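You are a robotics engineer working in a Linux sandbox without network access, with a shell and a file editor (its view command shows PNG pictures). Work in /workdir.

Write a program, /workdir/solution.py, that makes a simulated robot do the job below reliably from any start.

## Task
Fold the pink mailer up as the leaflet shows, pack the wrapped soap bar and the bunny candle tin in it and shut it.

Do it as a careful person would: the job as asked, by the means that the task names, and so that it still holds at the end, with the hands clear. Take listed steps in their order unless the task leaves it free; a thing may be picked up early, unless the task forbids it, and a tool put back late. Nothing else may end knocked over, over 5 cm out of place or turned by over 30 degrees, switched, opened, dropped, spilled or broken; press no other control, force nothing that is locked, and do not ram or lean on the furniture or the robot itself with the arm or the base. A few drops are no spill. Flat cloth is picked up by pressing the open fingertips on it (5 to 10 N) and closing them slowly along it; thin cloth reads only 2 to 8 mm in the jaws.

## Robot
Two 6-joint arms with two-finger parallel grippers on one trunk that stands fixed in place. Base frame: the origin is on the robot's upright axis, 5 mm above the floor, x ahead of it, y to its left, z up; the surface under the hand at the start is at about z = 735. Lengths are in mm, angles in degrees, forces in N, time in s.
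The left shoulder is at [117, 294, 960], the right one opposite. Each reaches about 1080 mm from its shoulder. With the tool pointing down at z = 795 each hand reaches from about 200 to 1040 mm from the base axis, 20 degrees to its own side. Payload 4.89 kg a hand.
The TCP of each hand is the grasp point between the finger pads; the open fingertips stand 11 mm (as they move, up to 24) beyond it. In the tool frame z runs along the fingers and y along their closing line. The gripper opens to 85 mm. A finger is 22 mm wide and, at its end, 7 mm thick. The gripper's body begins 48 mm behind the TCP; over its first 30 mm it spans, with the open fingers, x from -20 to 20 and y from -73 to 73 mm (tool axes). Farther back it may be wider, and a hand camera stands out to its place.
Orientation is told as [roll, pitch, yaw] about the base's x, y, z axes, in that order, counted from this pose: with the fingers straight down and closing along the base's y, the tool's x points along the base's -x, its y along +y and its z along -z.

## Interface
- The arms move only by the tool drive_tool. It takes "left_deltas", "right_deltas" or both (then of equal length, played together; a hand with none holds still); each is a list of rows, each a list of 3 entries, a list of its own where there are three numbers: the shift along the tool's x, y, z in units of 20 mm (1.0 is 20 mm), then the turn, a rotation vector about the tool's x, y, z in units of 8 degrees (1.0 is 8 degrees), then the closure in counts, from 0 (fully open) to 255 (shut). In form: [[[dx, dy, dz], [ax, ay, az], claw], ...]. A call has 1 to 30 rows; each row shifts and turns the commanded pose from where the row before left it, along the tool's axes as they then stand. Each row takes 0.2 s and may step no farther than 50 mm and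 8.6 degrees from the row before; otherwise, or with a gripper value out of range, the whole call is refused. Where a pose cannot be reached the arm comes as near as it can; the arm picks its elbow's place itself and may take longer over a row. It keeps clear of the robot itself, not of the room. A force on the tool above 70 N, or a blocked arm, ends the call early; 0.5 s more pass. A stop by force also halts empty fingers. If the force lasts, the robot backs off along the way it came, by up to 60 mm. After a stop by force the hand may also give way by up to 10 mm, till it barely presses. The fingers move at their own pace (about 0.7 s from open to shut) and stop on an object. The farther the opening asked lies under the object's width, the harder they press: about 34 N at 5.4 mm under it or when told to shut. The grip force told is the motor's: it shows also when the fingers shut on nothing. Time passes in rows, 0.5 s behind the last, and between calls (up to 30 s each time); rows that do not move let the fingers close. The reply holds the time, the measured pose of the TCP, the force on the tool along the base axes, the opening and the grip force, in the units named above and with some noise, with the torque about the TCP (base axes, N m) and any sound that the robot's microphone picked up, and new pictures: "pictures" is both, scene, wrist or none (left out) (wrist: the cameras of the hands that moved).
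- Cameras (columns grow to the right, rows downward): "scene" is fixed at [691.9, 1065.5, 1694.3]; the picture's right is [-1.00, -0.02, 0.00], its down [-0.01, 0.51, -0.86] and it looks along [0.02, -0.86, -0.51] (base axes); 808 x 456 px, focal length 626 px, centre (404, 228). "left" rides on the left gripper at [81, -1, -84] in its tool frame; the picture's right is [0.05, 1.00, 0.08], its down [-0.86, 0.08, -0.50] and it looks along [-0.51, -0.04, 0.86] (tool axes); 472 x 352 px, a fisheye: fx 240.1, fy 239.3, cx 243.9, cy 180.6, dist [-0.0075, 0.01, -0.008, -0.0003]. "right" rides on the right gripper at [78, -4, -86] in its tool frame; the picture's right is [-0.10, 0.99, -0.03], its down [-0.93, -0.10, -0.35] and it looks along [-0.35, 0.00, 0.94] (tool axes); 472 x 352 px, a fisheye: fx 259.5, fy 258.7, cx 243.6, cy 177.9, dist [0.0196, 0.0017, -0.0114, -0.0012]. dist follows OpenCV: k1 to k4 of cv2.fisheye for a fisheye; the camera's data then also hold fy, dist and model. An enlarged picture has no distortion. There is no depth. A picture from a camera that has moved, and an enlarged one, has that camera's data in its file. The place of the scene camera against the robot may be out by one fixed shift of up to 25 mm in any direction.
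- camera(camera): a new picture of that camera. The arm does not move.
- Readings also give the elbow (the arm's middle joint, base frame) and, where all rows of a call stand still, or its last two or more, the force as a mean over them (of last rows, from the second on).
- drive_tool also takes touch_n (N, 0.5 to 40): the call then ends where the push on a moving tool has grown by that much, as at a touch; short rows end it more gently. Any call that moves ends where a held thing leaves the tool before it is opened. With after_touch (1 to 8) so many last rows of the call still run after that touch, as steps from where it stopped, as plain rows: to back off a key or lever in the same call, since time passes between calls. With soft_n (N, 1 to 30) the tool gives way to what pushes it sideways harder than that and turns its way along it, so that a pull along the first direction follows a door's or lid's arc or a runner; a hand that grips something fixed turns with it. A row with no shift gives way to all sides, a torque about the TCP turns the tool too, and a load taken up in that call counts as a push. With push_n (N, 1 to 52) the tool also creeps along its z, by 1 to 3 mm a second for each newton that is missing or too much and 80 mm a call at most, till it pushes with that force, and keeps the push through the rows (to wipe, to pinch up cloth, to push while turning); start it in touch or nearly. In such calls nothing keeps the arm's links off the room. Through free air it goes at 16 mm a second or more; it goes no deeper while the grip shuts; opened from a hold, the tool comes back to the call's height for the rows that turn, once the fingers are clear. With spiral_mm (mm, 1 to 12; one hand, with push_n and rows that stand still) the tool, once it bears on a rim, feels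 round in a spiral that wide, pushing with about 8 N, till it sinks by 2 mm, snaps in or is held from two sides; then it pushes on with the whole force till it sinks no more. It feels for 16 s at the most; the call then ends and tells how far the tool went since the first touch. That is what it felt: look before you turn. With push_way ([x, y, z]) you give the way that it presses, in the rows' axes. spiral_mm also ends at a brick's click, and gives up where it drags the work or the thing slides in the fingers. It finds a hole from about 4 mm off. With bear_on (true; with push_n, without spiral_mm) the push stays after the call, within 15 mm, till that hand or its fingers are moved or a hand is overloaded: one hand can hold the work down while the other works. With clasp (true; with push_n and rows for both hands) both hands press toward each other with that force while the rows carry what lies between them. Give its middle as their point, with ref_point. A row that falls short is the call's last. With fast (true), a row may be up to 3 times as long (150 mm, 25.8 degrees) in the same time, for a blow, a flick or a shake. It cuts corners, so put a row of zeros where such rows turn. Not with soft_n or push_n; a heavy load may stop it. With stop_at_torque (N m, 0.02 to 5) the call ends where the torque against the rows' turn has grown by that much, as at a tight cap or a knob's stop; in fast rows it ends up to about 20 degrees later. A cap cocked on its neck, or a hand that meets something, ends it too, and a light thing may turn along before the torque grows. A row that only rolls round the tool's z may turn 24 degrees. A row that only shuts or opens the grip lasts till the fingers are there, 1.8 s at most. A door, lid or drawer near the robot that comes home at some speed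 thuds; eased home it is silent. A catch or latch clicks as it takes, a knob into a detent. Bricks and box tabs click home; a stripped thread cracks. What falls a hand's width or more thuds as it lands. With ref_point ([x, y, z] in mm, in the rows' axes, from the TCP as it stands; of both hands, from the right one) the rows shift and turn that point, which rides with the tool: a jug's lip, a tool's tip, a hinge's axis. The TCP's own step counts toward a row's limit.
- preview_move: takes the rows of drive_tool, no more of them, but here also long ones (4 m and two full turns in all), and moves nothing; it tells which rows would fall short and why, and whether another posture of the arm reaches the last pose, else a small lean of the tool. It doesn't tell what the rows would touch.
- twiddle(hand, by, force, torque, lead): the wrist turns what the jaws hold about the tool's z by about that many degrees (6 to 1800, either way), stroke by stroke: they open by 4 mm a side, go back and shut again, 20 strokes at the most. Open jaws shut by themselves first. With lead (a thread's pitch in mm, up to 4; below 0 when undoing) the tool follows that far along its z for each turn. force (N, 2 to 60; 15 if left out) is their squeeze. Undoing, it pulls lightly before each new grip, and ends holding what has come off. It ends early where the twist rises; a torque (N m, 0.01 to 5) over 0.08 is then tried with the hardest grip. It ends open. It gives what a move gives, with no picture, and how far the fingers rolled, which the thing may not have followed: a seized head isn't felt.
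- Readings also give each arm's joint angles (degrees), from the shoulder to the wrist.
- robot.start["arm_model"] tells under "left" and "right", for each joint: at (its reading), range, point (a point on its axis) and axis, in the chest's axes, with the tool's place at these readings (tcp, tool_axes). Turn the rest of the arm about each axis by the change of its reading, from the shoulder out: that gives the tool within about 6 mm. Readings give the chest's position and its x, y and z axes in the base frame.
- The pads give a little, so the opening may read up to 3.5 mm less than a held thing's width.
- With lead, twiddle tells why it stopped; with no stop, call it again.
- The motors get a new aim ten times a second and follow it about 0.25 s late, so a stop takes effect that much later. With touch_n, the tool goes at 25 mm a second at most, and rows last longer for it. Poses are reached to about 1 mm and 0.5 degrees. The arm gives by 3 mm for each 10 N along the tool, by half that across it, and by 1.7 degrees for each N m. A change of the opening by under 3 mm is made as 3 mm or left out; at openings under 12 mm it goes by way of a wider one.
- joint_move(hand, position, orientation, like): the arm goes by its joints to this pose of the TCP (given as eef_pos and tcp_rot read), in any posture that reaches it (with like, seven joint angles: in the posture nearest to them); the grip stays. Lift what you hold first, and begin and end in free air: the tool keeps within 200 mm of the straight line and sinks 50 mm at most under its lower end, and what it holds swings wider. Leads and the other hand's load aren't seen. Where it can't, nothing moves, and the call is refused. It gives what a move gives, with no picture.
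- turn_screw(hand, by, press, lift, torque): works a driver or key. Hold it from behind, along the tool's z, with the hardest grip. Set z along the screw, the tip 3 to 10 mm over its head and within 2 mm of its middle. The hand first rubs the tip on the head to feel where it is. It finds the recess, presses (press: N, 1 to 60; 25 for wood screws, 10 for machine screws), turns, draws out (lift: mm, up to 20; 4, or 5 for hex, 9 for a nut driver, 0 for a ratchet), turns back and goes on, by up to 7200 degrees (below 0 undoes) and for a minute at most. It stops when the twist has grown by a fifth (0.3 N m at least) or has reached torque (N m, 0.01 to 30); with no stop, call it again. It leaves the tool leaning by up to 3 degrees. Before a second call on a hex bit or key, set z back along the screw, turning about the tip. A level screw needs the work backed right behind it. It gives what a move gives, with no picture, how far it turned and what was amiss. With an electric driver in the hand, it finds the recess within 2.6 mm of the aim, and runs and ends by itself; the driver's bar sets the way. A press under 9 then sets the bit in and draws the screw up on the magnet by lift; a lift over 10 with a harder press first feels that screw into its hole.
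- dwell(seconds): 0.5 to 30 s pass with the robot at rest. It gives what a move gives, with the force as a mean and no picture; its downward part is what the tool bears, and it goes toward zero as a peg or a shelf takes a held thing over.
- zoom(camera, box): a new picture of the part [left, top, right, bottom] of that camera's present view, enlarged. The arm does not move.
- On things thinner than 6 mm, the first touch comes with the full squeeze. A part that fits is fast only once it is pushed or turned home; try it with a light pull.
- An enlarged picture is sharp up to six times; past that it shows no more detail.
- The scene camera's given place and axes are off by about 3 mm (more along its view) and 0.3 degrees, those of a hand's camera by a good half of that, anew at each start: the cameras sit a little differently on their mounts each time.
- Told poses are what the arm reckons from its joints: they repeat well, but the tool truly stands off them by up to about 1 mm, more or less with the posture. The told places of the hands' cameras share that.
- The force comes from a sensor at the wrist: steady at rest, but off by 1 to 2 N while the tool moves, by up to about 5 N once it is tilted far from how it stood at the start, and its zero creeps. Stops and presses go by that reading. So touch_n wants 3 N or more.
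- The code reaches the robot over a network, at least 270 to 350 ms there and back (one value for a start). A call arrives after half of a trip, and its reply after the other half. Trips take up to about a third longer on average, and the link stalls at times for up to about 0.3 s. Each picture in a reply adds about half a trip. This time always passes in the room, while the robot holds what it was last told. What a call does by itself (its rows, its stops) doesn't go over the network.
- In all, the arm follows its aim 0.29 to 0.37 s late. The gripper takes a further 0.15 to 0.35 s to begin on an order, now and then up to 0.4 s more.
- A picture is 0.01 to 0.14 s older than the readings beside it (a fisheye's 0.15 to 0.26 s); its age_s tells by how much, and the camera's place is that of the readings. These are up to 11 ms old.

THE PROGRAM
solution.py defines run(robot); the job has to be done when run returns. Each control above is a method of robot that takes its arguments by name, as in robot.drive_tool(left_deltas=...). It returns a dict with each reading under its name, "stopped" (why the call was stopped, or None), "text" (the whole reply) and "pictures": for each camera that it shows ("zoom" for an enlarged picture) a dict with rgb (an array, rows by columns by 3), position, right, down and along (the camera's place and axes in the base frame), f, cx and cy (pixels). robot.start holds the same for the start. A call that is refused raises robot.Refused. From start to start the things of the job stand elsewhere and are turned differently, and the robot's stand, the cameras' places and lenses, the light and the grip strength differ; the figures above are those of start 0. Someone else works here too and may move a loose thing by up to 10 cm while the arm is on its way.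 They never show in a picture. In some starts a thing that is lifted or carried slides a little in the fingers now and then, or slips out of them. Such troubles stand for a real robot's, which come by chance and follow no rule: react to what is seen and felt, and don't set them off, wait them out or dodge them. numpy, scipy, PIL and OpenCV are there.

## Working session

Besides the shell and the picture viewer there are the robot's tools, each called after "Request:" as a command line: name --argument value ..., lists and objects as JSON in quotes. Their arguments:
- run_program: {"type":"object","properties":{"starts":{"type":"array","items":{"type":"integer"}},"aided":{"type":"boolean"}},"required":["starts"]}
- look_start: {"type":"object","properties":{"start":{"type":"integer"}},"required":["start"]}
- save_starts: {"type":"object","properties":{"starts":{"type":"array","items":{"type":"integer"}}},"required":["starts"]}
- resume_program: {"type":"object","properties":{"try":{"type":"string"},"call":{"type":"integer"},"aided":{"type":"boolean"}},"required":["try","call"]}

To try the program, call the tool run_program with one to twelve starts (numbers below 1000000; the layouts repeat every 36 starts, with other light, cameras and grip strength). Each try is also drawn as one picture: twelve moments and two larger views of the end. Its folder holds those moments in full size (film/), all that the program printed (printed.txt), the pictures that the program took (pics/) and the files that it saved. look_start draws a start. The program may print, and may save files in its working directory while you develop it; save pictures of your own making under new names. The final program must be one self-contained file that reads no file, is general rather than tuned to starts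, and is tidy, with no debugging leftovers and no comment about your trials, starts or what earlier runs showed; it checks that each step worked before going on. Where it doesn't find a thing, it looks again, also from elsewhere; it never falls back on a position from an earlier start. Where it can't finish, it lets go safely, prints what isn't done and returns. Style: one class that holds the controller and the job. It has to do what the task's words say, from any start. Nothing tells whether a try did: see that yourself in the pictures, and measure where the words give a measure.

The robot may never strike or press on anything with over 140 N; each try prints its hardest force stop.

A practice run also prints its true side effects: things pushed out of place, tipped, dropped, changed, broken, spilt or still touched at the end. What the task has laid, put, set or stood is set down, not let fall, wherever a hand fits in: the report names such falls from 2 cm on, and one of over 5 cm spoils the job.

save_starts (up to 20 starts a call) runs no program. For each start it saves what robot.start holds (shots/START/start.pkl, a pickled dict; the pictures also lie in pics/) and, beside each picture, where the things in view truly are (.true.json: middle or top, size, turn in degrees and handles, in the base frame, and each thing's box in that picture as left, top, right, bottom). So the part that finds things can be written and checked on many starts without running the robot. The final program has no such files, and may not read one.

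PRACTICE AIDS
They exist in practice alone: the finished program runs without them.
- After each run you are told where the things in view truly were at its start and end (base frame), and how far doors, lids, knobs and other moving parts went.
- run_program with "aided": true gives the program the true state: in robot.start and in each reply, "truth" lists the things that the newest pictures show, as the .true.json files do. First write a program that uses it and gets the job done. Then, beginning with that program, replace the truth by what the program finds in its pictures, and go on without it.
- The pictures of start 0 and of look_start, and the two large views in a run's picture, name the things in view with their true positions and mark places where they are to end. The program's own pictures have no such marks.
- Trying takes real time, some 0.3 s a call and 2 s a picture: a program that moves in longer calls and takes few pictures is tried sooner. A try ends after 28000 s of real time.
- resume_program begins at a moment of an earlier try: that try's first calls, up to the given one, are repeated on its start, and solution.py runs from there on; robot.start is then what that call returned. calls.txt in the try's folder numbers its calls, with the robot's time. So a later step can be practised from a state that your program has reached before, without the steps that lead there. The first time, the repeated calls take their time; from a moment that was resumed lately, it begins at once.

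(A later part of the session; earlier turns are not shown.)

Request:
run_program --starts '[28,29,30,31,32,33,34,35]' --aided true

```text
start 28: the program ran to its end; ended at 707 s after 278 calls; force stops 0; side effects: none; picture: runs/048_start28/film.png
truly, at the start (base frame, mm): pink mailer middle [571.0, -227.0, 747.0], turned -137.0 degrees; wrapped soap bar middle [788.0, 13.0, 757.0], turned -87.0 degrees; pink mailer inside top [573.0, -230.0, 749.0], turned -137.0 degrees; bunny candle tin middle [508.0, -506.0, 755.0], turned -41.0 degrees; pink mailer right lid wing middle [606.0, -419.0, 747.0], turned to 0.0 degrees (shut 90.0, open 0.0); pink mailer right back ear middle [544.0, -363.0, 747.0], turned to 0.0 degrees (shut 90.0, open 0.0); pink mailer right inner wall middle [429.0, -359.0, 747.0], turned to -0.0 degrees (shut 90.0, open 0.0); pink mailer right wall top middle [454.0, -336.0, 747.0], turned to -0.0 degrees (shut 90.0, open 0.0); pink mailer right outer wall middle [479.0, -312.0, 747.0], turned to -0.0 degrees (shut 90.0, open 0.0); pink mailer lid middle [683.0, -347.0, 747.0], turned to -0.0 degrees (shut 90.0, open 0.0); pink mailer tuck flap middle [736.0, -404.0, 747.0], turned to -0.0 degrees (shut 90.0, open 0.0); pink mailer back wall middle [627.0, -288.0, 747.0], turned to -0.0 degrees (shut 90.0, open 0.0); pink mailer left front ear middle [597.0, -90.0, 747.0], turned to -0.0 degrees (shut 90.0, open 0.0); pink mailer right front ear middle [433.0, -244.0, 747.0], turned to -0.0 degrees (shut 90.0, open 0.0); pink mailer left wall top middle [687.0, -118.0, 747.0], turned to -0.0 degrees (shut 90.0, open 0.0); pink mailer left inner wall middle [712.0, -94.0, 747.0], turned to -0.0 degrees (shut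 90.0, open 0.0)
truly, at the end (base frame, mm): pink mailer right wall top middle [498.0, -240.0, 810.0], turned to 92.3 degrees (shut 90.0, open 0.0); pink mailer left wall top middle [521.0, -61.0, 810.0], turned to 93.5 degrees (shut 90.0, open 0.0); pink mailer right lid wing middle [501.0, -231.0, 785.0], turned to 93.8 degrees (shut 90.0, open 0.0); pink mailer left lid wing middle [521.0, -71.0, 785.0], turned to 94.3 degrees (shut 90.0, open 0.0); pink mailer right outer wall middle [497.0, -243.0, 779.0], turned to 89.6 degrees (shut 90.0, open 0.0); pink mailer left outer wall middle [522.0, -58.0, 779.0], turned to 89.6 degrees (shut 90.0, open 0.0); pink mailer right inner wall middle [498.0, -236.0, 779.0], turned to 87.0 degrees (shut 90.0, open 0.0); pink mailer left inner wall middle [521.0, -65.0, 779.0], turned to 85.9 degrees (shut 90.0, open 0.0); pink mailer lid middle [510.0, -151.0, 808.0], turned to 91.4 degrees (shut 90.0, open 0.0); pink mailer front wall middle [458.0, -144.0, 779.0], turned to 89.2 degrees (shut 90.0, open 0.0); pink mailer back wall middle [560.0, -157.0, 779.0], turned to 91.2 degrees (shut 90.0, open 0.0); striped carousel roof middle [645.0, 251.0, 769.0], turned -56.0 degrees
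truly, parts that move: pink mailer right lid wing turns from 90 (shut) to 0 (open) degrees: 0 at the start, 0 to 165.3 on the way, 93.8 at the end; pink mailer right back ear turns from 90 (shut) to 0 (open) degrees: 0 at the start, -35.6 to 158.2 on the way, 89.5 at the end; pink mailer right inner wall turns from 90 (shut) to 0 (open) degrees: -0 at the start, -0 to 130.8 on the way, 87 at the end; pink mailer right wall top turns from 90 (shut) to 0 (open) degrees: -0 at the start, -0.8 to 94.9 on the way, 92.3 at the end; pink mailer right outer wall turns from 90 (shut) to 0 (open) degrees: -0 at the start, -0.1 to 90.5 on the way, 89.6 at the end; pink mailer lid turns from 90 (shut) to 0 (open) degrees: -0 at the start, -2.7 to 91.4 on the way, 91.4 at the end; pink mailer tuck flap turns from 90 (shut) to 0 (open) degrees: -0 at the start, -0 to 117.3 on the way, 88.2 at the end; pink mailer back wall turns from 90 (shut) to 0 (open) degrees: -0 at the start, -0 to 150.3 on the way, 91.2 at the end
The mailer is packed and shut.

start 29: the program ran to its end; ended at 377 s after 142 calls; force stops 0; side effects: gift mailer left inner is still touched; picture: runs/048_start29/film.png
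truly, at the start (base frame, mm): pink mailer middle [504.0, -307.0, 747.0], turned -158.0 degrees; wrapped soap bar middle [804.0, -122.0, 757.0], turned 91.0 degrees; pink mailer inside top [506.0, -311.0, 749.0], turned -158.0 degrees; bunny candle tin middle [394.0, -602.0, 755.0], turned 154.0 degrees; pink mailer right back ear middle [431.0, -425.0, 747.0], turned to 0.0 degrees (shut 90.0, open 0.0); pink mailer right lid wing middle [469.0, -499.0, 747.0], turned to 0.0 degrees (shut 90.0, open 0.0); pink mailer right outer wall middle [388.0, -354.0, 747.0], turned to -0.0 degrees (shut 90.0, open 0.0); pink mailer right wall top middle [356.0, -367.0, 747.0], turned to -0.0 degrees (shut 90.0, open 0.0); pink mailer right inner wall middle [325.0, -380.0, 747.0], turned to -0.0 degrees (shut 90.0, open 0.0); pink mailer back wall middle [535.0, -384.0, 747.0], turned to -0.0 degrees (shut 90.0, open 0.0); pink mailer lid middle [566.0, -459.0, 747.0], turned to -0.0 degrees (shut 90.0, open 0.0); pink mailer right front ear middle [369.0, -274.0, 747.0], turned to -0.0 degrees (shut 90.0, open 0.0); striped carousel roof middle [646.0, 106.0, 772.0], turned -83.0 degrees; pink mailer tuck flap middle [596.0, -531.0, 747.0], turned to -0.0 degrees (shut 90.0, open 0.0); pink mailer front wall middle [473.0, -230.0, 747.0], turned to 0.0 degrees (shut 90.0, open 0.0); pink mailer left back ear middle [639.0, -340.0, 747.0], turned to 0.0 degrees (shut 90.0, open 0.0)
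truly, at the end (base frame, mm): pink mailer middle [489.0, -213.0, 747.0], turned -99.0 degrees; wrapped soap bar middle [845.0, -81.0, 757.0], turned 112.0 degrees; pink mailer inside top [493.0, -213.0, 749.0], turned -99.0 degrees; bunny candle tin middle [394.0, -602.0, 755.0], turned 154.0 degrees; pink mailer left wall top middle [514.0, -55.0, 747.0], turned to -0.7 degrees (shut 90.0, open 0.0); pink mailer left inner wall middle [519.0, -21.0, 747.0], turned to 0.8 degrees (shut 90.0, open 0.0); pink mailer left outer wall middle [508.0, -89.0, 747.0], turned to -0.0 degrees (shut 90.0, open 0.0); pink mailer right front ear middle [406.0, -312.0, 774.0], turned to -24.7 degrees (shut 90.0, open 0.0); pink mailer left back ear middle [571.0, -113.0, 775.0], turned to -24.7 degrees (shut 90.0, open 0.0); pink mailer left front ear middle [439.0, -93.0, 774.0], turned to -24.7 degrees (shut 90.0, open 0.0); pink mailer right wall top middle [465.0, -371.0, 747.0], turned to 0.1 degrees (shut 90.0, open 0.0); pink mailer right outer wall middle [471.0, -336.0, 747.0], turned to 0.0 degrees (shut 90.0, open 0.0); pink mailer right inner wall middle [460.0, -404.0, 748.0], turned to 0.0 degrees (shut 90.0, open 0.0); pink mailer left lid wing middle [576.0, -119.0, 858.0], turned to 0.1 degrees (shut 90.0, open 0.0); pink mailer right back ear middle [510.0, -306.0, 781.0], turned to 91.9 degrees (shut 90.0, open 0.0); pink mailer front wall middle [431.0, -204.0, 778.0], turned to 75.7 degrees (shut 90.0, open 0.0)
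truly, parts that move: pink mailer right back ear turns from 90 (shut) to 0 (open) degrees: 0 at the start, -50.5 to 155 on the way, 91.9 at the end; pink mailer right lid wing turns from 90 (shut) to 0 (open) degrees: 0 at the start, 0 to 0.1 on the way, 0.1 at the end; pink mailer right outer wall turns from 90 (shut) to 0 (open) degrees: -0 at the start, -0 to 0.1 on the way, 0 at the end; pink mailer right wall top turns from 90 (shut) to 0 (open) degrees: -0 at the start, -0 to 0.1 on the way, 0.1 at the end; pink mailer right inner wall turns from 90 (shut) to 0 (open) degrees: -0 at the start, -0 to -0 on the way, 0 at the end; pink mailer back wall turns from 90 (shut) to 0 (open) degrees: -0 at the start, -0 to 154 on the way, 79.8 at the end; pink mailer lid turns from 90 (shut) to 0 (open) degrees: -0 at the start, -4.5 to 11.9 on the way, -0 at the end; pink mailer right front ear turns from 90 (shut) to 0 (open) degrees: -0 at the start, -49.5 to -0 on the way, -24.7 at the end
Could not fold the right ears in: a move was stopped (out of reach).
Could not fold the right ears in: a move was stopped (out of reach).

start 30: the program ran to its end; ended at 760 s after 290 calls; force stops 0; side effects: none; picture: runs/048_start30/film.png
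truly, at the start (base frame, mm): pink mailer middle [688.0, -288.0, 739.0], turned 128.0 degrees; wrapped soap bar middle [738.0, -579.0, 748.0], turned -118.0 degrees; pink mailer inside top [685.0, -291.0, 741.0], turned 128.0 degrees; bunny candle tin middle [682.0, 16.0, 747.0], turned 39.0 degrees; pink mailer right inner wall middle [570.0, -135.0, 739.0], turned to -0.0 degrees (shut 90.0, open 0.0); pink mailer right wall top middle [590.0, -161.0, 739.0], turned to -0.0 degrees (shut 90.0, open 0.0); pink mailer right outer wall middle [612.0, -189.0, 739.0], turned to -0.0 degrees (shut 90.0, open 0.0); pink mailer right front ear middle [684.0, -149.0, 739.0], turned to -0.0 degrees (shut 90.0, open 0.0); pink mailer tuck flap middle [496.0, -436.0, 739.0], turned to -0.0 degrees (shut 90.0, open 0.0); pink mailer right back ear middle [555.0, -249.0, 739.0], turned to 0.0 degrees (shut 90.0, open 0.0); pink mailer lid middle [558.0, -388.0, 739.0], turned to -0.0 degrees (shut 90.0, open 0.0); pink mailer left lid wing middle [622.0, -472.0, 739.0], turned to 0.0 degrees (shut 90.0, open 0.0); pink mailer right lid wing middle [494.0, -305.0, 739.0], turned to 0.0 degrees (shut 90.0, open 0.0); pink mailer front wall middle [753.0, -238.0, 739.0], turned to 0.0 degrees (shut 90.0, open 0.0); pink mailer back wall middle [622.0, -339.0, 739.0], turned to -0.0 degrees (shut 90.0, open 0.0); pink mailer left back ear middle [692.0, -427.0, 739.0], turned to 0.0 degrees (shut 90.0, open 0.0)
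truly, at the end (base frame, mm): pink mailer left wall top middle [552.0, -100.0, 802.0], turned to 93.1 degrees (shut 90.0, open 0.0); pink mailer right wall top middle [517.0, -277.0, 802.0], turned to 92.4 degrees (shut 90.0, open 0.0); pink mailer left lid wing middle [552.0, -110.0, 777.0], turned to 94.4 degrees (shut 90.0, open 0.0); pink mailer right lid wing middle [521.0, -267.0, 777.0], turned to 94.1 degrees (shut 90.0, open 0.0); pink mailer left outer wall middle [553.0, -97.0, 771.0], turned to 89.6 degrees (shut 90.0, open 0.0); pink mailer right outer wall middle [517.0, -280.0, 771.0], turned to 89.6 degrees (shut 90.0, open 0.0); pink mailer left inner wall middle [552.0, -104.0, 771.0], turned to 86.2 degrees (shut 90.0, open 0.0); pink mailer right inner wall middle [518.0, -273.0, 771.0], turned to 86.9 degrees (shut 90.0, open 0.0); pink mailer lid middle [535.0, -188.0, 800.0], turned to 91.4 degrees (shut 90.0, open 0.0); pink mailer front wall middle [484.0, -178.0, 770.0], turned to 89.2 degrees (shut 90.0, open 0.0); pink mailer back wall middle [585.0, -198.0, 771.0], turned to 91.2 degrees (shut 90.0, open 0.0); flowered carousel column middle [697.0, 308.0, 797.0], turned -88.0 degrees
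truly, parts that move: pink mailer right inner wall turns from 90 (shut) to 0 (open) degrees: -0 at the start, -0 to 134.4 on the way, 86.9 at the end; pink mailer right wall top turns from 90 (shut) to 0 (open) degrees: -0 at the start, -0.7 to 94.9 on the way, 92.4 at the end; pink mailer right outer wall turns from 90 (shut) to 0 (open) degrees: -0 at the start, -0 to 90.5 on the way, 89.6 at the end; pink mailer right front ear turns from 90 (shut) to 0 (open) degrees: -0 at the start, -53.8 to 160.9 on the way, 89.4 at the end; pink mailer tuck flap turns from 90 (shut) to 0 (open) degrees: -0 at the start, -0 to 118 on the way, 88.2 at the end; pink mailer right back ear turns from 90 (shut) to 0 (open) degrees: 0 at the start, -45.9 to 155.9 on the way, 89.4 at the end; pink mailer lid turns from 90 (shut) to 0 (open) degrees: -0 at the start, -9.8 to 91.4 on the way, 91.4 at the end; pink mailer left lid wing turns from 90 (shut) to 0 (open) degrees: 0 at the start, -0.3 to 165 on the way, 94.4 at the end
The mailer is packed and shut.

start 31: the program ran to its end; ended at 837 s after 311 calls; force stops 0; side effects: none; picture: runs/048_start31/film.png
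truly, at the start (base frame, mm): pink mailer middle [825.0, -307.0, 749.0], turned 26.0 degrees; wrapped soap bar middle [754.0, 50.0, 758.0], turned -47.0 degrees; pink mailer inside top [823.0, -304.0, 751.0], turned 26.0 degrees; bunny candle tin middle [914.0, -518.0, 757.0], turned 69.0 degrees; pink mailer left inner wall middle [652.0, -394.0, 749.0], turned to -0.0 degrees (shut 90.0, open 0.0); pink mailer left wall top middle [682.0, -378.0, 749.0], turned to -0.0 degrees (shut 90.0, open 0.0); pink mailer tuck flap middle [717.0, -90.0, 749.0], turned to -0.0 degrees (shut 90.0, open 0.0); pink mailer left outer wall middle [713.0, -363.0, 749.0], turned to -0.0 degrees (shut 90.0, open 0.0); pink mailer left front ear middle [761.0, -430.0, 749.0], turned to -0.0 degrees (shut 90.0, open 0.0); pink mailer left back ear middle [688.0, -284.0, 749.0], turned to 0.0 degrees (shut 90.0, open 0.0); striped carousel roof middle [806.0, 301.0, 770.0], turned -127.0 degrees; pink mailer left lid wing middle [658.0, -207.0, 749.0], turned to 0.0 degrees (shut 90.0, open 0.0); pink mailer lid middle [752.0, -160.0, 749.0], turned to -0.0 degrees (shut 90.0, open 0.0); pink mailer front wall middle [862.0, -381.0, 749.0], turned to 0.0 degrees (shut 90.0, open 0.0)
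truly, at the end (base frame, mm): pink mailer right wall top middle [592.0, -201.0, 812.0], turned to 92.4 degrees (shut 90.0, open 0.0); pink mailer left wall top middle [590.0, -20.0, 812.0], turned to 92.0 degrees (shut 90.0, open 0.0); pink mailer right lid wing middle [594.0, -191.0, 787.0], turned to 92.8 degrees (shut 90.0, open 0.0); pink mailer left lid wing middle [592.0, -30.0, 787.0], turned to 92.4 degrees (shut 90.0, open 0.0); pink mailer right outer wall middle [592.0, -204.0, 781.0], turned to 89.6 degrees (shut 90.0, open 0.0); pink mailer right inner wall middle [592.0, -197.0, 781.0], turned to 87.0 degrees (shut 90.0, open 0.0); pink mailer left outer wall middle [590.0, -17.0, 781.0], turned to 89.6 degrees (shut 90.0, open 0.0); pink mailer left inner wall middle [590.0, -24.0, 782.0], turned to 87.4 degrees (shut 90.0, open 0.0); pink mailer lid middle [591.0, -111.0, 810.0], turned to 91.4 degrees (shut 90.0, open 0.0); pink mailer front wall middle [539.0, -111.0, 781.0], turned to 89.2 degrees (shut 90.0, open 0.0); pink mailer tuck flap middle [542.0, -111.0, 780.0], turned to 88.2 degrees (shut 90.0, open 0.0); pink mailer back wall middle [642.0, -110.0, 781.0], turned to 91.2 degrees (shut 90.0, open 0.0); striped carousel roof middle [806.0, 301.0, 770.0], turned -127.0 degrees
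truly, parts that move: pink mailer left inner wall turns from 90 (shut) to 0 (open) degrees: -0 at the start, -0 to 131.4 on the way, 87.4 at the end; pink mailer left wall top turns from 90 (shut) to 0 (open) degrees: -0 at the start, -0.8 to 94.3 on the way, 92 at the end; pink mailer tuck flap turns from 90 (shut) to 0 (open) degrees: -0 at the start, -0 to 117.7 on the way, 88.2 at the end; pink mailer left outer wall turns from 90 (shut) to 0 (open) degrees: -0 at the start, -0.1 to 90.5 on the way, 89.6 at the end; pink mailer left front ear turns from 90 (shut) to 0 (open) degrees: -0 at the start, -48.2 to 158.8 on the way, 89.4 at the end; pink mailer left back ear turns from 90 (shut) to 0 (open) degrees: 0 at the start, -42.9 to 156.8 on the way, 89.5 at the end; pink mailer left lid wing turns from 90 (shut) to 0 (open) degrees: 0 at the start, 0 to 162.3 on the way, 92.4 at the end; pink mailer lid turns from 90 (shut) to 0 (open) degrees: -0 at the start, -4.5 to 91.5 on the way, 91.4 at the end
Could not move the mailer to a free spot: a move was stopped (out of reach).
Could not get clear: a move was stopped (out of reach).
The mailer is packed and shut.

start 32: the program ran to its end; ended at 770 s after 286 calls; force stops 0; side effects: none; picture: runs/048_start32/film.png
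truly, at the start (base frame, mm): pink mailer middle [664.0, -231.0, 749.0], turned 159.0 degrees; wrapped soap bar middle [806.0, -467.0, 758.0], turned -133.0 degrees; pink mailer inside top [663.0, -235.0, 751.0], turned 159.0 degrees; bunny candle tin middle [820.0, 131.0, 756.0], turned 175.0 degrees; pink mailer lid middle [606.0, -385.0, 749.0], turned to -0.0 degrees (shut 90.0, open 0.0); pink mailer tuck flap middle [579.0, -458.0, 749.0], turned to -0.0 degrees (shut 90.0, open 0.0); pink mailer right lid wing middle [508.0, -348.0, 749.0], turned to 0.0 degrees (shut 90.0, open 0.0); pink mailer back wall middle [635.0, -309.0, 749.0], turned to -0.0 degrees (shut 90.0, open 0.0); pink mailer left lid wing middle [704.0, -422.0, 749.0], turned to 0.0 degrees (shut 90.0, open 0.0); striped carousel roof middle [650.0, 344.0, 773.0], turned -124.0 degrees; pink mailer right back ear middle [530.0, -268.0, 749.0], turned to 0.0 degrees (shut 90.0, open 0.0); pink mailer left back ear middle [741.0, -347.0, 749.0], turned to 0.0 degrees (shut 90.0, open 0.0); pink mailer right front ear middle [588.0, -115.0, 749.0], turned to -0.0 degrees (shut 90.0, open 0.0); pink mailer right outer wall middle [547.0, -187.0, 749.0], turned to -0.0 degrees (shut 90.0, open 0.0); pink mailer right inner wall middle [483.0, -163.0, 749.0], turned to -0.0 degrees (shut 90.0, open 0.0); pink mailer left outer wall middle [781.0, -276.0, 749.0], turned to -0.0 degrees (shut 90.0, open 0.0)
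truly, at the end (base frame, mm): pink mailer right wall top middle [467.0, -197.0, 812.0], turned to 92.2 degrees (shut 90.0, open 0.0); pink mailer left wall top middle [473.0, -17.0, 812.0], turned to 92.8 degrees (shut 90.0, open 0.0); pink mailer right lid wing middle [469.0, -188.0, 787.0], turned to 93.4 degrees (shut 90.0, open 0.0); pink mailer left lid wing middle [474.0, -27.0, 787.0], turned to 94.2 degrees (shut 90.0, open 0.0); pink mailer right outer wall middle [467.0, -201.0, 781.0], turned to 89.6 degrees (shut 90.0, open 0.0); pink mailer left outer wall middle [473.0, -14.0, 781.0], turned to 89.6 degrees (shut 90.0, open 0.0); pink mailer right inner wall middle [467.0, -193.0, 781.0], turned to 87.1 degrees (shut 90.0, open 0.0); pink mailer left inner wall middle [473.0, -21.0, 781.0], turned to 86.5 degrees (shut 90.0, open 0.0); pink mailer lid middle [470.0, -107.0, 810.0], turned to 91.4 degrees (shut 90.0, open 0.0); pink mailer front wall middle [418.0, -105.0, 780.0], turned to 89.2 degrees (shut 90.0, open 0.0); pink mailer back wall middle [521.0, -109.0, 781.0], turned to 91.2 degrees (shut 90.0, open 0.0)
truly, parts that move: pink mailer lid turns from 90 (shut) to 0 (open) degrees: -0 at the start, -3.3 to 91.5 on the way, 91.4 at the end; pink mailer tuck flap turns from 90 (shut) to 0 (open) degrees: -0 at the start, -0 to 116.9 on the way, 88.2 at the end; pink mailer right lid wing turns from 90 (shut) to 0 (open) degrees: 0 at the start, 0 to 163.8 on the way, 93.4 at the end; pink mailer back wall turns from 90 (shut) to 0 (open) degrees: -0 at the start, -0 to 152.8 on the way, 91.2 at the end; pink mailer left lid wing turns from 90 (shut) to 0 (open) degrees: 0 at the start, 0 to 163 on the way, 94.2 at the end; pink mailer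 right back ear turns from 90 (shut) to 0 (open) degrees: 0 at the start, -45.8 to 158.8 on the way, 89.5 at the end; pink mailer left back ear turns from 90 (shut) to 0 (open) degrees: 0 at the start, -45.8 to 157.2 on the way, 89.5 at the end; pink mailer right front ear turns from 90 (shut) to 0 (open) degrees: -0 at the start, -44 to 157.8 on the way, 89.4 at the end
The mailer is packed and shut.

start 33: the program ran to its end; ended at 786 s after 301 calls; force stops 0; side effects: none; picture: runs/048_start33/film.png
truly, at the start (base frame, mm): pink mailer middle [746.0, -65.0, 738.0], turned 168.0 degrees; wrapped soap bar middle [891.0, -262.0, 747.0], turned 2.0 degrees; pink mailer inside top [745.0, -68.0, 739.0], turned 168.0 degrees; bunny candle tin middle [929.0, 200.0, 746.0], turned -148.0 degrees; striped carousel roof middle [731.0, 409.0, 759.0], turned -65.0 degrees; pink mailer tuck flap middle [696.0, -301.0, 738.0], turned to -0.0 degrees (shut 90.0, open 0.0); flowered carousel column middle [694.0, 531.0, 789.0], turned -106.0 degrees; pink mailer right lid wing middle [610.0, -204.0, 738.0], turned to 0.0 degrees (shut 90.0, open 0.0); pink mailer lid middle [712.0, -225.0, 738.0], turned to -0.0 degrees (shut 90.0, open 0.0); pink mailer right front ear middle [653.0, 38.0, 738.0], turned to -0.0 degrees (shut 90.0, open 0.0); pink mailer front wall middle [763.0, 16.0, 738.0], turned to 0.0 degrees (shut 90.0, open 0.0); pink mailer left lid wing middle [815.0, -247.0, 738.0], turned to 0.0 degrees (shut 90.0, open 0.0); carousel ceiling plate middle [888.0, 485.0, 749.0], turned -145.0 degrees; pink mailer right back ear middle [619.0, -121.0, 738.0], turned to 0.0 degrees (shut 90.0, open 0.0); pink mailer back wall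 middle [729.0, -146.0, 738.0], turned to -0.0 degrees (shut 90.0, open 0.0); pink mailer right outer wall middle [624.0, -39.0, 738.0], turned to -0.0 degrees (shut 90.0, open 0.0)
truly, at the end (base frame, mm): pink mailer left wall top middle [533.0, 81.0, 801.0], turned to 93.1 degrees (shut 90.0, open 0.0); pink mailer right wall top middle [533.0, -99.0, 801.0], turned to 92.6 degrees (shut 90.0, open 0.0); pink mailer left lid wing middle [534.0, 71.0, 776.0], turned to 95.2 degrees (shut 90.0, open 0.0); pink mailer right lid wing middle [534.0, -88.0, 776.0], turned to 96.9 degrees (shut 90.0, open 0.0); pink mailer left outer wall middle [533.0, 84.0, 770.0], turned to 89.6 degrees (shut 90.0, open 0.0); pink mailer right outer wall middle [533.0, -103.0, 770.0], turned to 89.6 degrees (shut 90.0, open 0.0); pink mailer left inner wall middle [533.0, 77.0, 770.0], turned to 86.2 degrees (shut 90.0, open 0.0); pink mailer right inner wall middle [533.0, -96.0, 770.0], turned to 86.8 degrees (shut 90.0, open 0.0); pink mailer lid middle [533.0, -9.0, 799.0], turned to 91.4 degrees (shut 90.0, open 0.0); pink mailer front wall middle [481.0, -9.0, 769.0], turned to 89.3 degrees (shut 90.0, open 0.0); pink mailer back wall middle [584.0, -9.0, 770.0], turned to 91.0 degrees (shut 90.0, open 0.0); striped carousel roof middle [731.0, 409.0, 759.0], turned -65.0 degrees
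truly, parts that move: pink mailer tuck flap turns from 90 (shut) to 0 (open) degrees: -0 at the start, -0 to 111.9 on the way, 88.2 at the end; pink mailer right lid wing turns from 90 (shut) to 0 (open) degrees: 0 at the start, 0 to 168.6 on the way, 96.9 at the end; pink mailer lid turns from 90 (shut) to 0 (open) degrees: -0 at the start, -2.8 to 91.5 on the way, 91.4 at the end; pink mailer right front ear turns from 90 (shut) to 0 (open) degrees: -0 at the start, -14.4 to 161.2 on the way, 89.4 at the end; pink mailer front wall turns from 90 (shut) to 0 (open) degrees: 0 at the start, 0 to 144.7 on the way, 89.3 at the end; pink mailer left lid wing turns from 90 (shut) to 0 (open) degrees: 0 at the start, 0 to 167.3 on the way, 95.2 at the end; pink mailer right back ear turns from 90 (shut) to 0 (open) degrees: 0 at the start, -14.9 to 154.8 on the way, 89.5 at the end; pink mailer back wall turns from 90 (shut) to 0 (open) degrees: -0 at the start, -0 to 144.8 on the way, 91 at the end
Could not pack the soap: the load has slipped out of the jaws.
The mailer is packed and shut.

start 34: the program ran to its end; ended at 765 s after 279 calls; force stops 0; side effects: none; picture: runs/048_start34/film.png
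truly, at the start (base frame, mm): pink mailer middle [607.0, -237.0, 742.0], turned 58.0 degrees; wrapped soap bar middle [875.0, -582.0, 751.0], turned 123.0 degrees; pink mailer inside top [604.0, -235.0, 744.0], turned 58.0 degrees; bunny candle tin middle [904.0, 144.0, 751.0], turned -115.0 degrees; pink mailer left wall top middle [522.0, -373.0, 742.0], turned to -0.0 degrees (shut 90.0, open 0.0); pink mailer left inner wall middle [504.0, -402.0, 742.0], turned to -0.0 degrees (shut 90.0, open 0.0); pink mailer left outer wall middle [541.0, -343.0, 742.0], turned to -0.0 degrees (shut 90.0, open 0.0); pink mailer left back ear middle [478.0, -290.0, 742.0], turned to 0.0 degrees (shut 90.0, open 0.0); pink mailer left front ear middle [616.0, -376.0, 742.0], turned to -0.0 degrees (shut 90.0, open 0.0); pink mailer left lid wing middle [412.0, -239.0, 742.0], turned to 0.0 degrees (shut 90.0, open 0.0); pink mailer right back ear middle [598.0, -99.0, 742.0], turned to 0.0 degrees (shut 90.0, open 0.0); pink mailer right lid wing middle [523.0, -61.0, 742.0], turned to 0.0 degrees (shut 90.0, open 0.0); pink mailer right inner wall middle [710.0, -73.0, 742.0], turned to -0.0 degrees (shut 90.0, open 0.0); pink mailer right wall top middle [692.0, -102.0, 742.0], turned to -0.0 degrees (shut 90.0, open 0.0); pink mailer back wall middle [536.0, -193.0, 742.0], turned to -0.0 degrees (shut 90.0, open 0.0); pink mailer right outer wall middle [673.0, -131.0, 742.0], turned to -0.0 degrees (shut 90.0, open 0.0)
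truly, at the end (base frame, mm): pink mailer right wall top middle [542.0, -198.0, 805.0], turned to 91.8 degrees (shut 90.0, open 0.0); pink mailer left wall top middle [564.0, -19.0, 805.0], turned to 93.1 degrees (shut 90.0, open 0.0); pink mailer right lid wing middle [545.0, -189.0, 780.0], turned to 93.5 degrees (shut 90.0, open 0.0); pink mailer left lid wing middle [564.0, -29.0, 780.0], turned to 93.6 degrees (shut 90.0, open 0.0); pink mailer right outer wall middle [542.0, -201.0, 774.0], turned to 89.6 degrees (shut 90.0, open 0.0); pink mailer right inner wall middle [543.0, -194.0, 775.0], turned to 87.6 degrees (shut 90.0, open 0.0); pink mailer left outer wall middle [564.0, -16.0, 774.0], turned to 89.6 degrees (shut 90.0, open 0.0); pink mailer left inner wall middle [564.0, -23.0, 774.0], turned to 86.3 degrees (shut 90.0, open 0.0); pink mailer lid middle [553.0, -108.0, 803.0], turned to 91.4 degrees (shut 90.0, open 0.0); pink mailer front wall middle [502.0, -102.0, 774.0], turned to 89.2 degrees (shut 90.0, open 0.0); pink mailer back wall middle [604.0, -115.0, 774.0], turned to 91.2 degrees (shut 90.0, open 0.0); striped carousel roof middle [735.0, 266.0, 763.0], turned -106.0 degrees
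truly, parts that move: pink mailer left wall top turns from 90 (shut) to 0 (open) degrees: -0 at the start, -0.8 to 94.3 on the way, 93.1 at the end; pink mailer left inner wall turns from 90 (shut) to 0 (open) degrees: -0 at the start, -0 to 131.5 on the way, 86.3 at the end; pink mailer left outer wall turns from 90 (shut) to 0 (open) degrees: -0 at the start, -0.1 to 90.5 on the way, 89.6 at the end; pink mailer left back ear turns from 90 (shut) to 0 (open) degrees: 0 at the start, -33.9 to 156.4 on the way, 89.5 at the end; pink mailer left front ear turns from 90 (shut) to 0 (open) degrees: -0 at the start, -33.1 to 159.3 on the way, 89.4 at the end; pink mailer left lid wing turns from 90 (shut) to 0 (open) degrees: 0 at the start, 0 to 164.5 on the way, 93.6 at the end; pink mailer right back ear turns from 90 (shut) to 0 (open) degrees: 0 at the start, -33.9 to 157.6 on the way, 89.5 at the end; pink mailer right lid wing turns from 90 (shut) to 0 (open) degrees: 0 at the start, 0 to 164.3 on the way, 93.5 at the end
The mailer is packed and shut.

start 35: the program ran to its end; ended at 761 s after 283 calls; force stops 0; side effects: none; picture: runs/048_start35/film.png
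truly, at the start (base frame, mm): pink mailer middle [720.0, 4.0, 735.0], turned 156.0 degrees; wrapped soap bar middle [906.0, -356.0, 745.0], turned 119.0 degrees; pink mailer inside top [718.0, 0.0, 737.0], turned 156.0 degrees; bunny candle tin middle [690.0, 260.0, 743.0], turned 75.0 degrees; striped carousel roof middle [654.0, 383.0, 759.0], turned -139.0 degrees; pink mailer right front ear middle [651.0, 125.0, 735.0], turned to -0.0 degrees (shut 90.0, open 0.0); pink mailer front wall middle [754.0, 79.0, 735.0], turned to 0.0 degrees (shut 90.0, open 0.0); flowered carousel column middle [671.0, 540.0, 793.0], turned -125.0 degrees; pink mailer right outer wall middle [606.0, 56.0, 735.0], turned to -0.0 degrees (shut 90.0, open 0.0); pink mailer right wall top middle [574.0, 70.0, 735.0], turned to -0.0 degrees (shut 90.0, open 0.0); pink mailer right inner wall middle [543.0, 84.0, 735.0], turned to -0.0 degrees (shut 90.0, open 0.0); carousel ceiling plate middle [813.0, 510.0, 746.0], turned -132.0 degrees; pink mailer left front ear middle [856.0, 32.0, 735.0], turned to -0.0 degrees (shut 90.0, open 0.0); pink mailer right back ear middle [584.0, -24.0, 735.0], turned to 0.0 degrees (shut 90.0, open 0.0); pink mailer back wall middle [686.0, -72.0, 735.0], turned to -0.0 degrees (shut 90.0, open 0.0); pink mailer left outer wall middle [834.0, -47.0, 735.0], turned to -0.0 degrees (shut 90.0, open 0.0)
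truly, at the end (base frame, mm): pink mailer right wall top middle [548.0, -111.0, 798.0], turned to 91.9 degrees (shut 90.0, open 0.0); pink mailer left wall top middle [550.0, 69.0, 798.0], turned to 93.3 degrees (shut 90.0, open 0.0); pink mailer right lid wing middle [549.0, -102.0, 773.0], turned to 93.0 degrees (shut 90.0, open 0.0); pink mailer left lid wing middle [551.0, 59.0, 773.0], turned to 93.6 degrees (shut 90.0, open 0.0); pink mailer right outer wall middle [548.0, -115.0, 767.0], turned to 89.6 degrees (shut 90.0, open 0.0); pink mailer left outer wall middle [550.0, 72.0, 767.0], turned to 89.6 degrees (shut 90.0, open 0.0); pink mailer right inner wall middle [548.0, -107.0, 768.0], turned to 87.4 degrees (shut 90.0, open 0.0); pink mailer left inner wall middle [550.0, 65.0, 767.0], turned to 86.1 degrees (shut 90.0, open 0.0); pink mailer lid middle [549.0, -21.0, 796.0], turned to 91.4 degrees (shut 90.0, open 0.0); pink mailer front wall middle [497.0, -20.0, 767.0], turned to 89.2 degrees (shut 90.0, open 0.0); pink mailer back wall middle [599.0, -22.0, 767.0], turned to 91.2 degrees (shut 90.0, open 0.0); striped carousel roof middle [654.0, 383.0, 759.0], turned -139.0 degrees
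truly, parts that move: pink mailer right front ear turns from 90 (shut) to 0 (open) degrees: -0 at the start, -37.7 to 160.4 on the way, 89.4 at the end; pink mailer front wall turns from 90 (shut) to 0 (open) degrees: 0 at the start, 0 to 151 on the way, 89.2 at the end; pink mailer right outer wall turns from 90 (shut) to 0 (open) degrees: -0 at the start, -0.1 to 90.5 on the way, 89.6 at the end; pink mailer right wall top turns from 90 (shut) to 0 (open) degrees: -0 at the start, -0.7 to 94 on the way, 91.9 at the end; pink mailer right inner wall turns from 90 (shut) to 0 (open) degrees: -0 at the start, -0 to 130.9 on the way, 87.4 at the end; pink mailer left front ear turns from 90 (shut) to 0 (open) degrees: -0 at the start, -37.7 to 158.2 on the way, 89.4 at the end; pink mailer right back ear turns from 90 (shut) to 0 (open) degrees: 0 at the start, -43.9 to 156.4 on the way, 89.5 at the end; pink mailer back wall turns from 90 (shut) to 0 (open) degrees: -0 at the start, -0 to 152.3 on the way, 91.2 at the end
The mailer is packed and shut.
```

```bash
cd /workdir && ./S 048 | grep -v END; grep -m1 -B5 -A3 '!!' runs/048_start29/log.txt | sed 's/  */ /g' | cut -c1-420; echo;  grep -m2 -B7 -A6 '!!' runs/048_start31/log.txt | sed 's/  */ /g' | cut -c1-420; grep -h -E 'ROOM|GAP' runs/04[678]_*/log.txt | awk '{print $2,$NF}' | sort | uniq -c | sort -k2 | tr '\n' ';' | sed 's/  */ /g'
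```

```text
## 048_start28  spot 23 [ 522.2 -150.1 741.5 -96.5] [125. 510.] 1
## 048_start29  spot -36 [ 492.3 -210.6 741.5 -98. ] [265. 590.] 1
FAIL 6 ('a move was stopped (out of reach)')
FAIL 6 ('a move was stopped (out of reach)')
FAIL 6 ('a move was stopped (out of reach)')
## 048_start30  spot 22 [ 534.3 -188.9 735.4 -101.5] [205. 550.] 1
## 048_start31  spot 8 [ 579.2 -101.6 742. -90. ] [ 85. 530.] 1
FAIL 2 ('a move was stopped (out of reach)')
## 048_start32  spot 13 [ 479.9 -107.3 743.5 -90. ] [145. 530.] 1
## 048_start33  spot 34 [543.1 -8.7 734.9 -89.2] [125. 550.] 1
FAIL 10 ('the load has slipped out of the jaws')
## 048_start34  spot 33 [ 563.7 -112.8 734. -95. ] [185. 550.] 1
## 048_start35  spot 34 [556.1 -23.8 731.9 -90. ] [185. 550.] 1
#98 fold_ears:1213 r e[0 0 1] F[0 1 1] o0 
#99 fold_ears:1216 r e[0 0 1] F[1 2 2] o0 
#101 fold_ears:1217 r e[ 1 -1 0] F[-2 -1 0] o0 bw=83 rbe=154 
#102 fold_ears:1218 r e[1 0 0] F[-2 1 1] o0 rbe=87 
#103 fold_ears:1215 r e[0 1 1] F[-2 -1 0] o0 
 !! ["right hand out of reach, approached as far as the arm can: row 2 (row 2: the arm would meet the robot's body; short by 3.0 mm and 0.0 degrees)"]
#104 fold_ears:1216 r e[0 0 0] F[-1 0 0] o0 ROOM-21
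FAIL 6 RuntimeError('a move was stopped (out of reach)')
#105 withdraw:711 r e[0 0 0] F[-1 0 -1] o0 ROOM-7

#30 take:1323 r e[-1 0 1] F[0 0 0] o85 
#31 take:1324 r e[-1 0 1] F[0 0 0] o85 
#32 grip:649 r e[-1 0 1] F[0 0 0] o50 W@[ 95.6 353.7 10. ] y-72.7 t0 
#33 convey:1338 r e[-1 0 1] F[ 0 0 -2] o50 W@[137.4 430.1 40. ] y-86.7 t0 
 ! 34 stopped in row 8 (right hand): the force on the tool changed by as muc
#34 lower:695 r e[0 0 0] F[ 0 0 -1] o50 W@[137.4 430.1 10. ] y-86.7 t0 
#35 grip:649 r e[0 0 0] F[ 0 0 -1] o75 
 !! ['right hand out of reach, approached as far as the arm can: row 10 (row 10: joint 3 at its end (1 is at the shoulder); short by 25.0 mm and 0.0 degrees)']
#36 rise:656 r e[0 0 0] F[ 0 0 -1] o75 ROOM-15
FAIL 2 RuntimeError('a move was stopped (out of reach)')
 !! ['right hand out of reach, approached as far as the arm can: row 2 (row 2: joint 3 at its end (1 is at the shoulder); short by 13.0 mm and 0.0 degrees)']
#37 rise:656 r e[0 0 0] F[ 0 0 -1] o75 ROOM-13
== 2 move the mailer to a free spot #1 call 37 t95 cpu5 [ 828.6 -307. 748. 26.7]
#40 overview:959 r e[0 1 0] F[0 0 0] o85 l e[0 1 0] F[1 0 0] o85 
#43 overview:959 r e[-1 1 0] F[0 0 0] o85 l e[0 0 1] F[0 1 0] o85 
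 fit#45 n6 q0.88 | P@[ 1. -2.1 1. ] y0.4 t0
 spot 21 [ 599.9 -111. 748. -90. ] [105. 510.] 1
 1 convey:1333 ROOM-1; 1 fold_back_wall:1188 ROOM-17; 1 fold_back_wall:1189 ROOM-8; 1 fold_ears:1216 ROOM-20; 2 fold_ears:1216 ROOM-21; 1 grip:644 ROOM-1; 1 hold:688 ROOM-4; 1 lift_flap:1093 ROOM0; 1 rise:651 ROOM-7; 1 rise:656 ROOM-13; 1 rise:656 ROOM-15; 1 rise:656 ROOM-5; 2 rise:656 ROOM-7; 1 rise:656 ROOM-9; 1 take:1318 ROOM-1; 1 take:1319 ROOM-1; 2 withdraw:711 ROOM-7;
```

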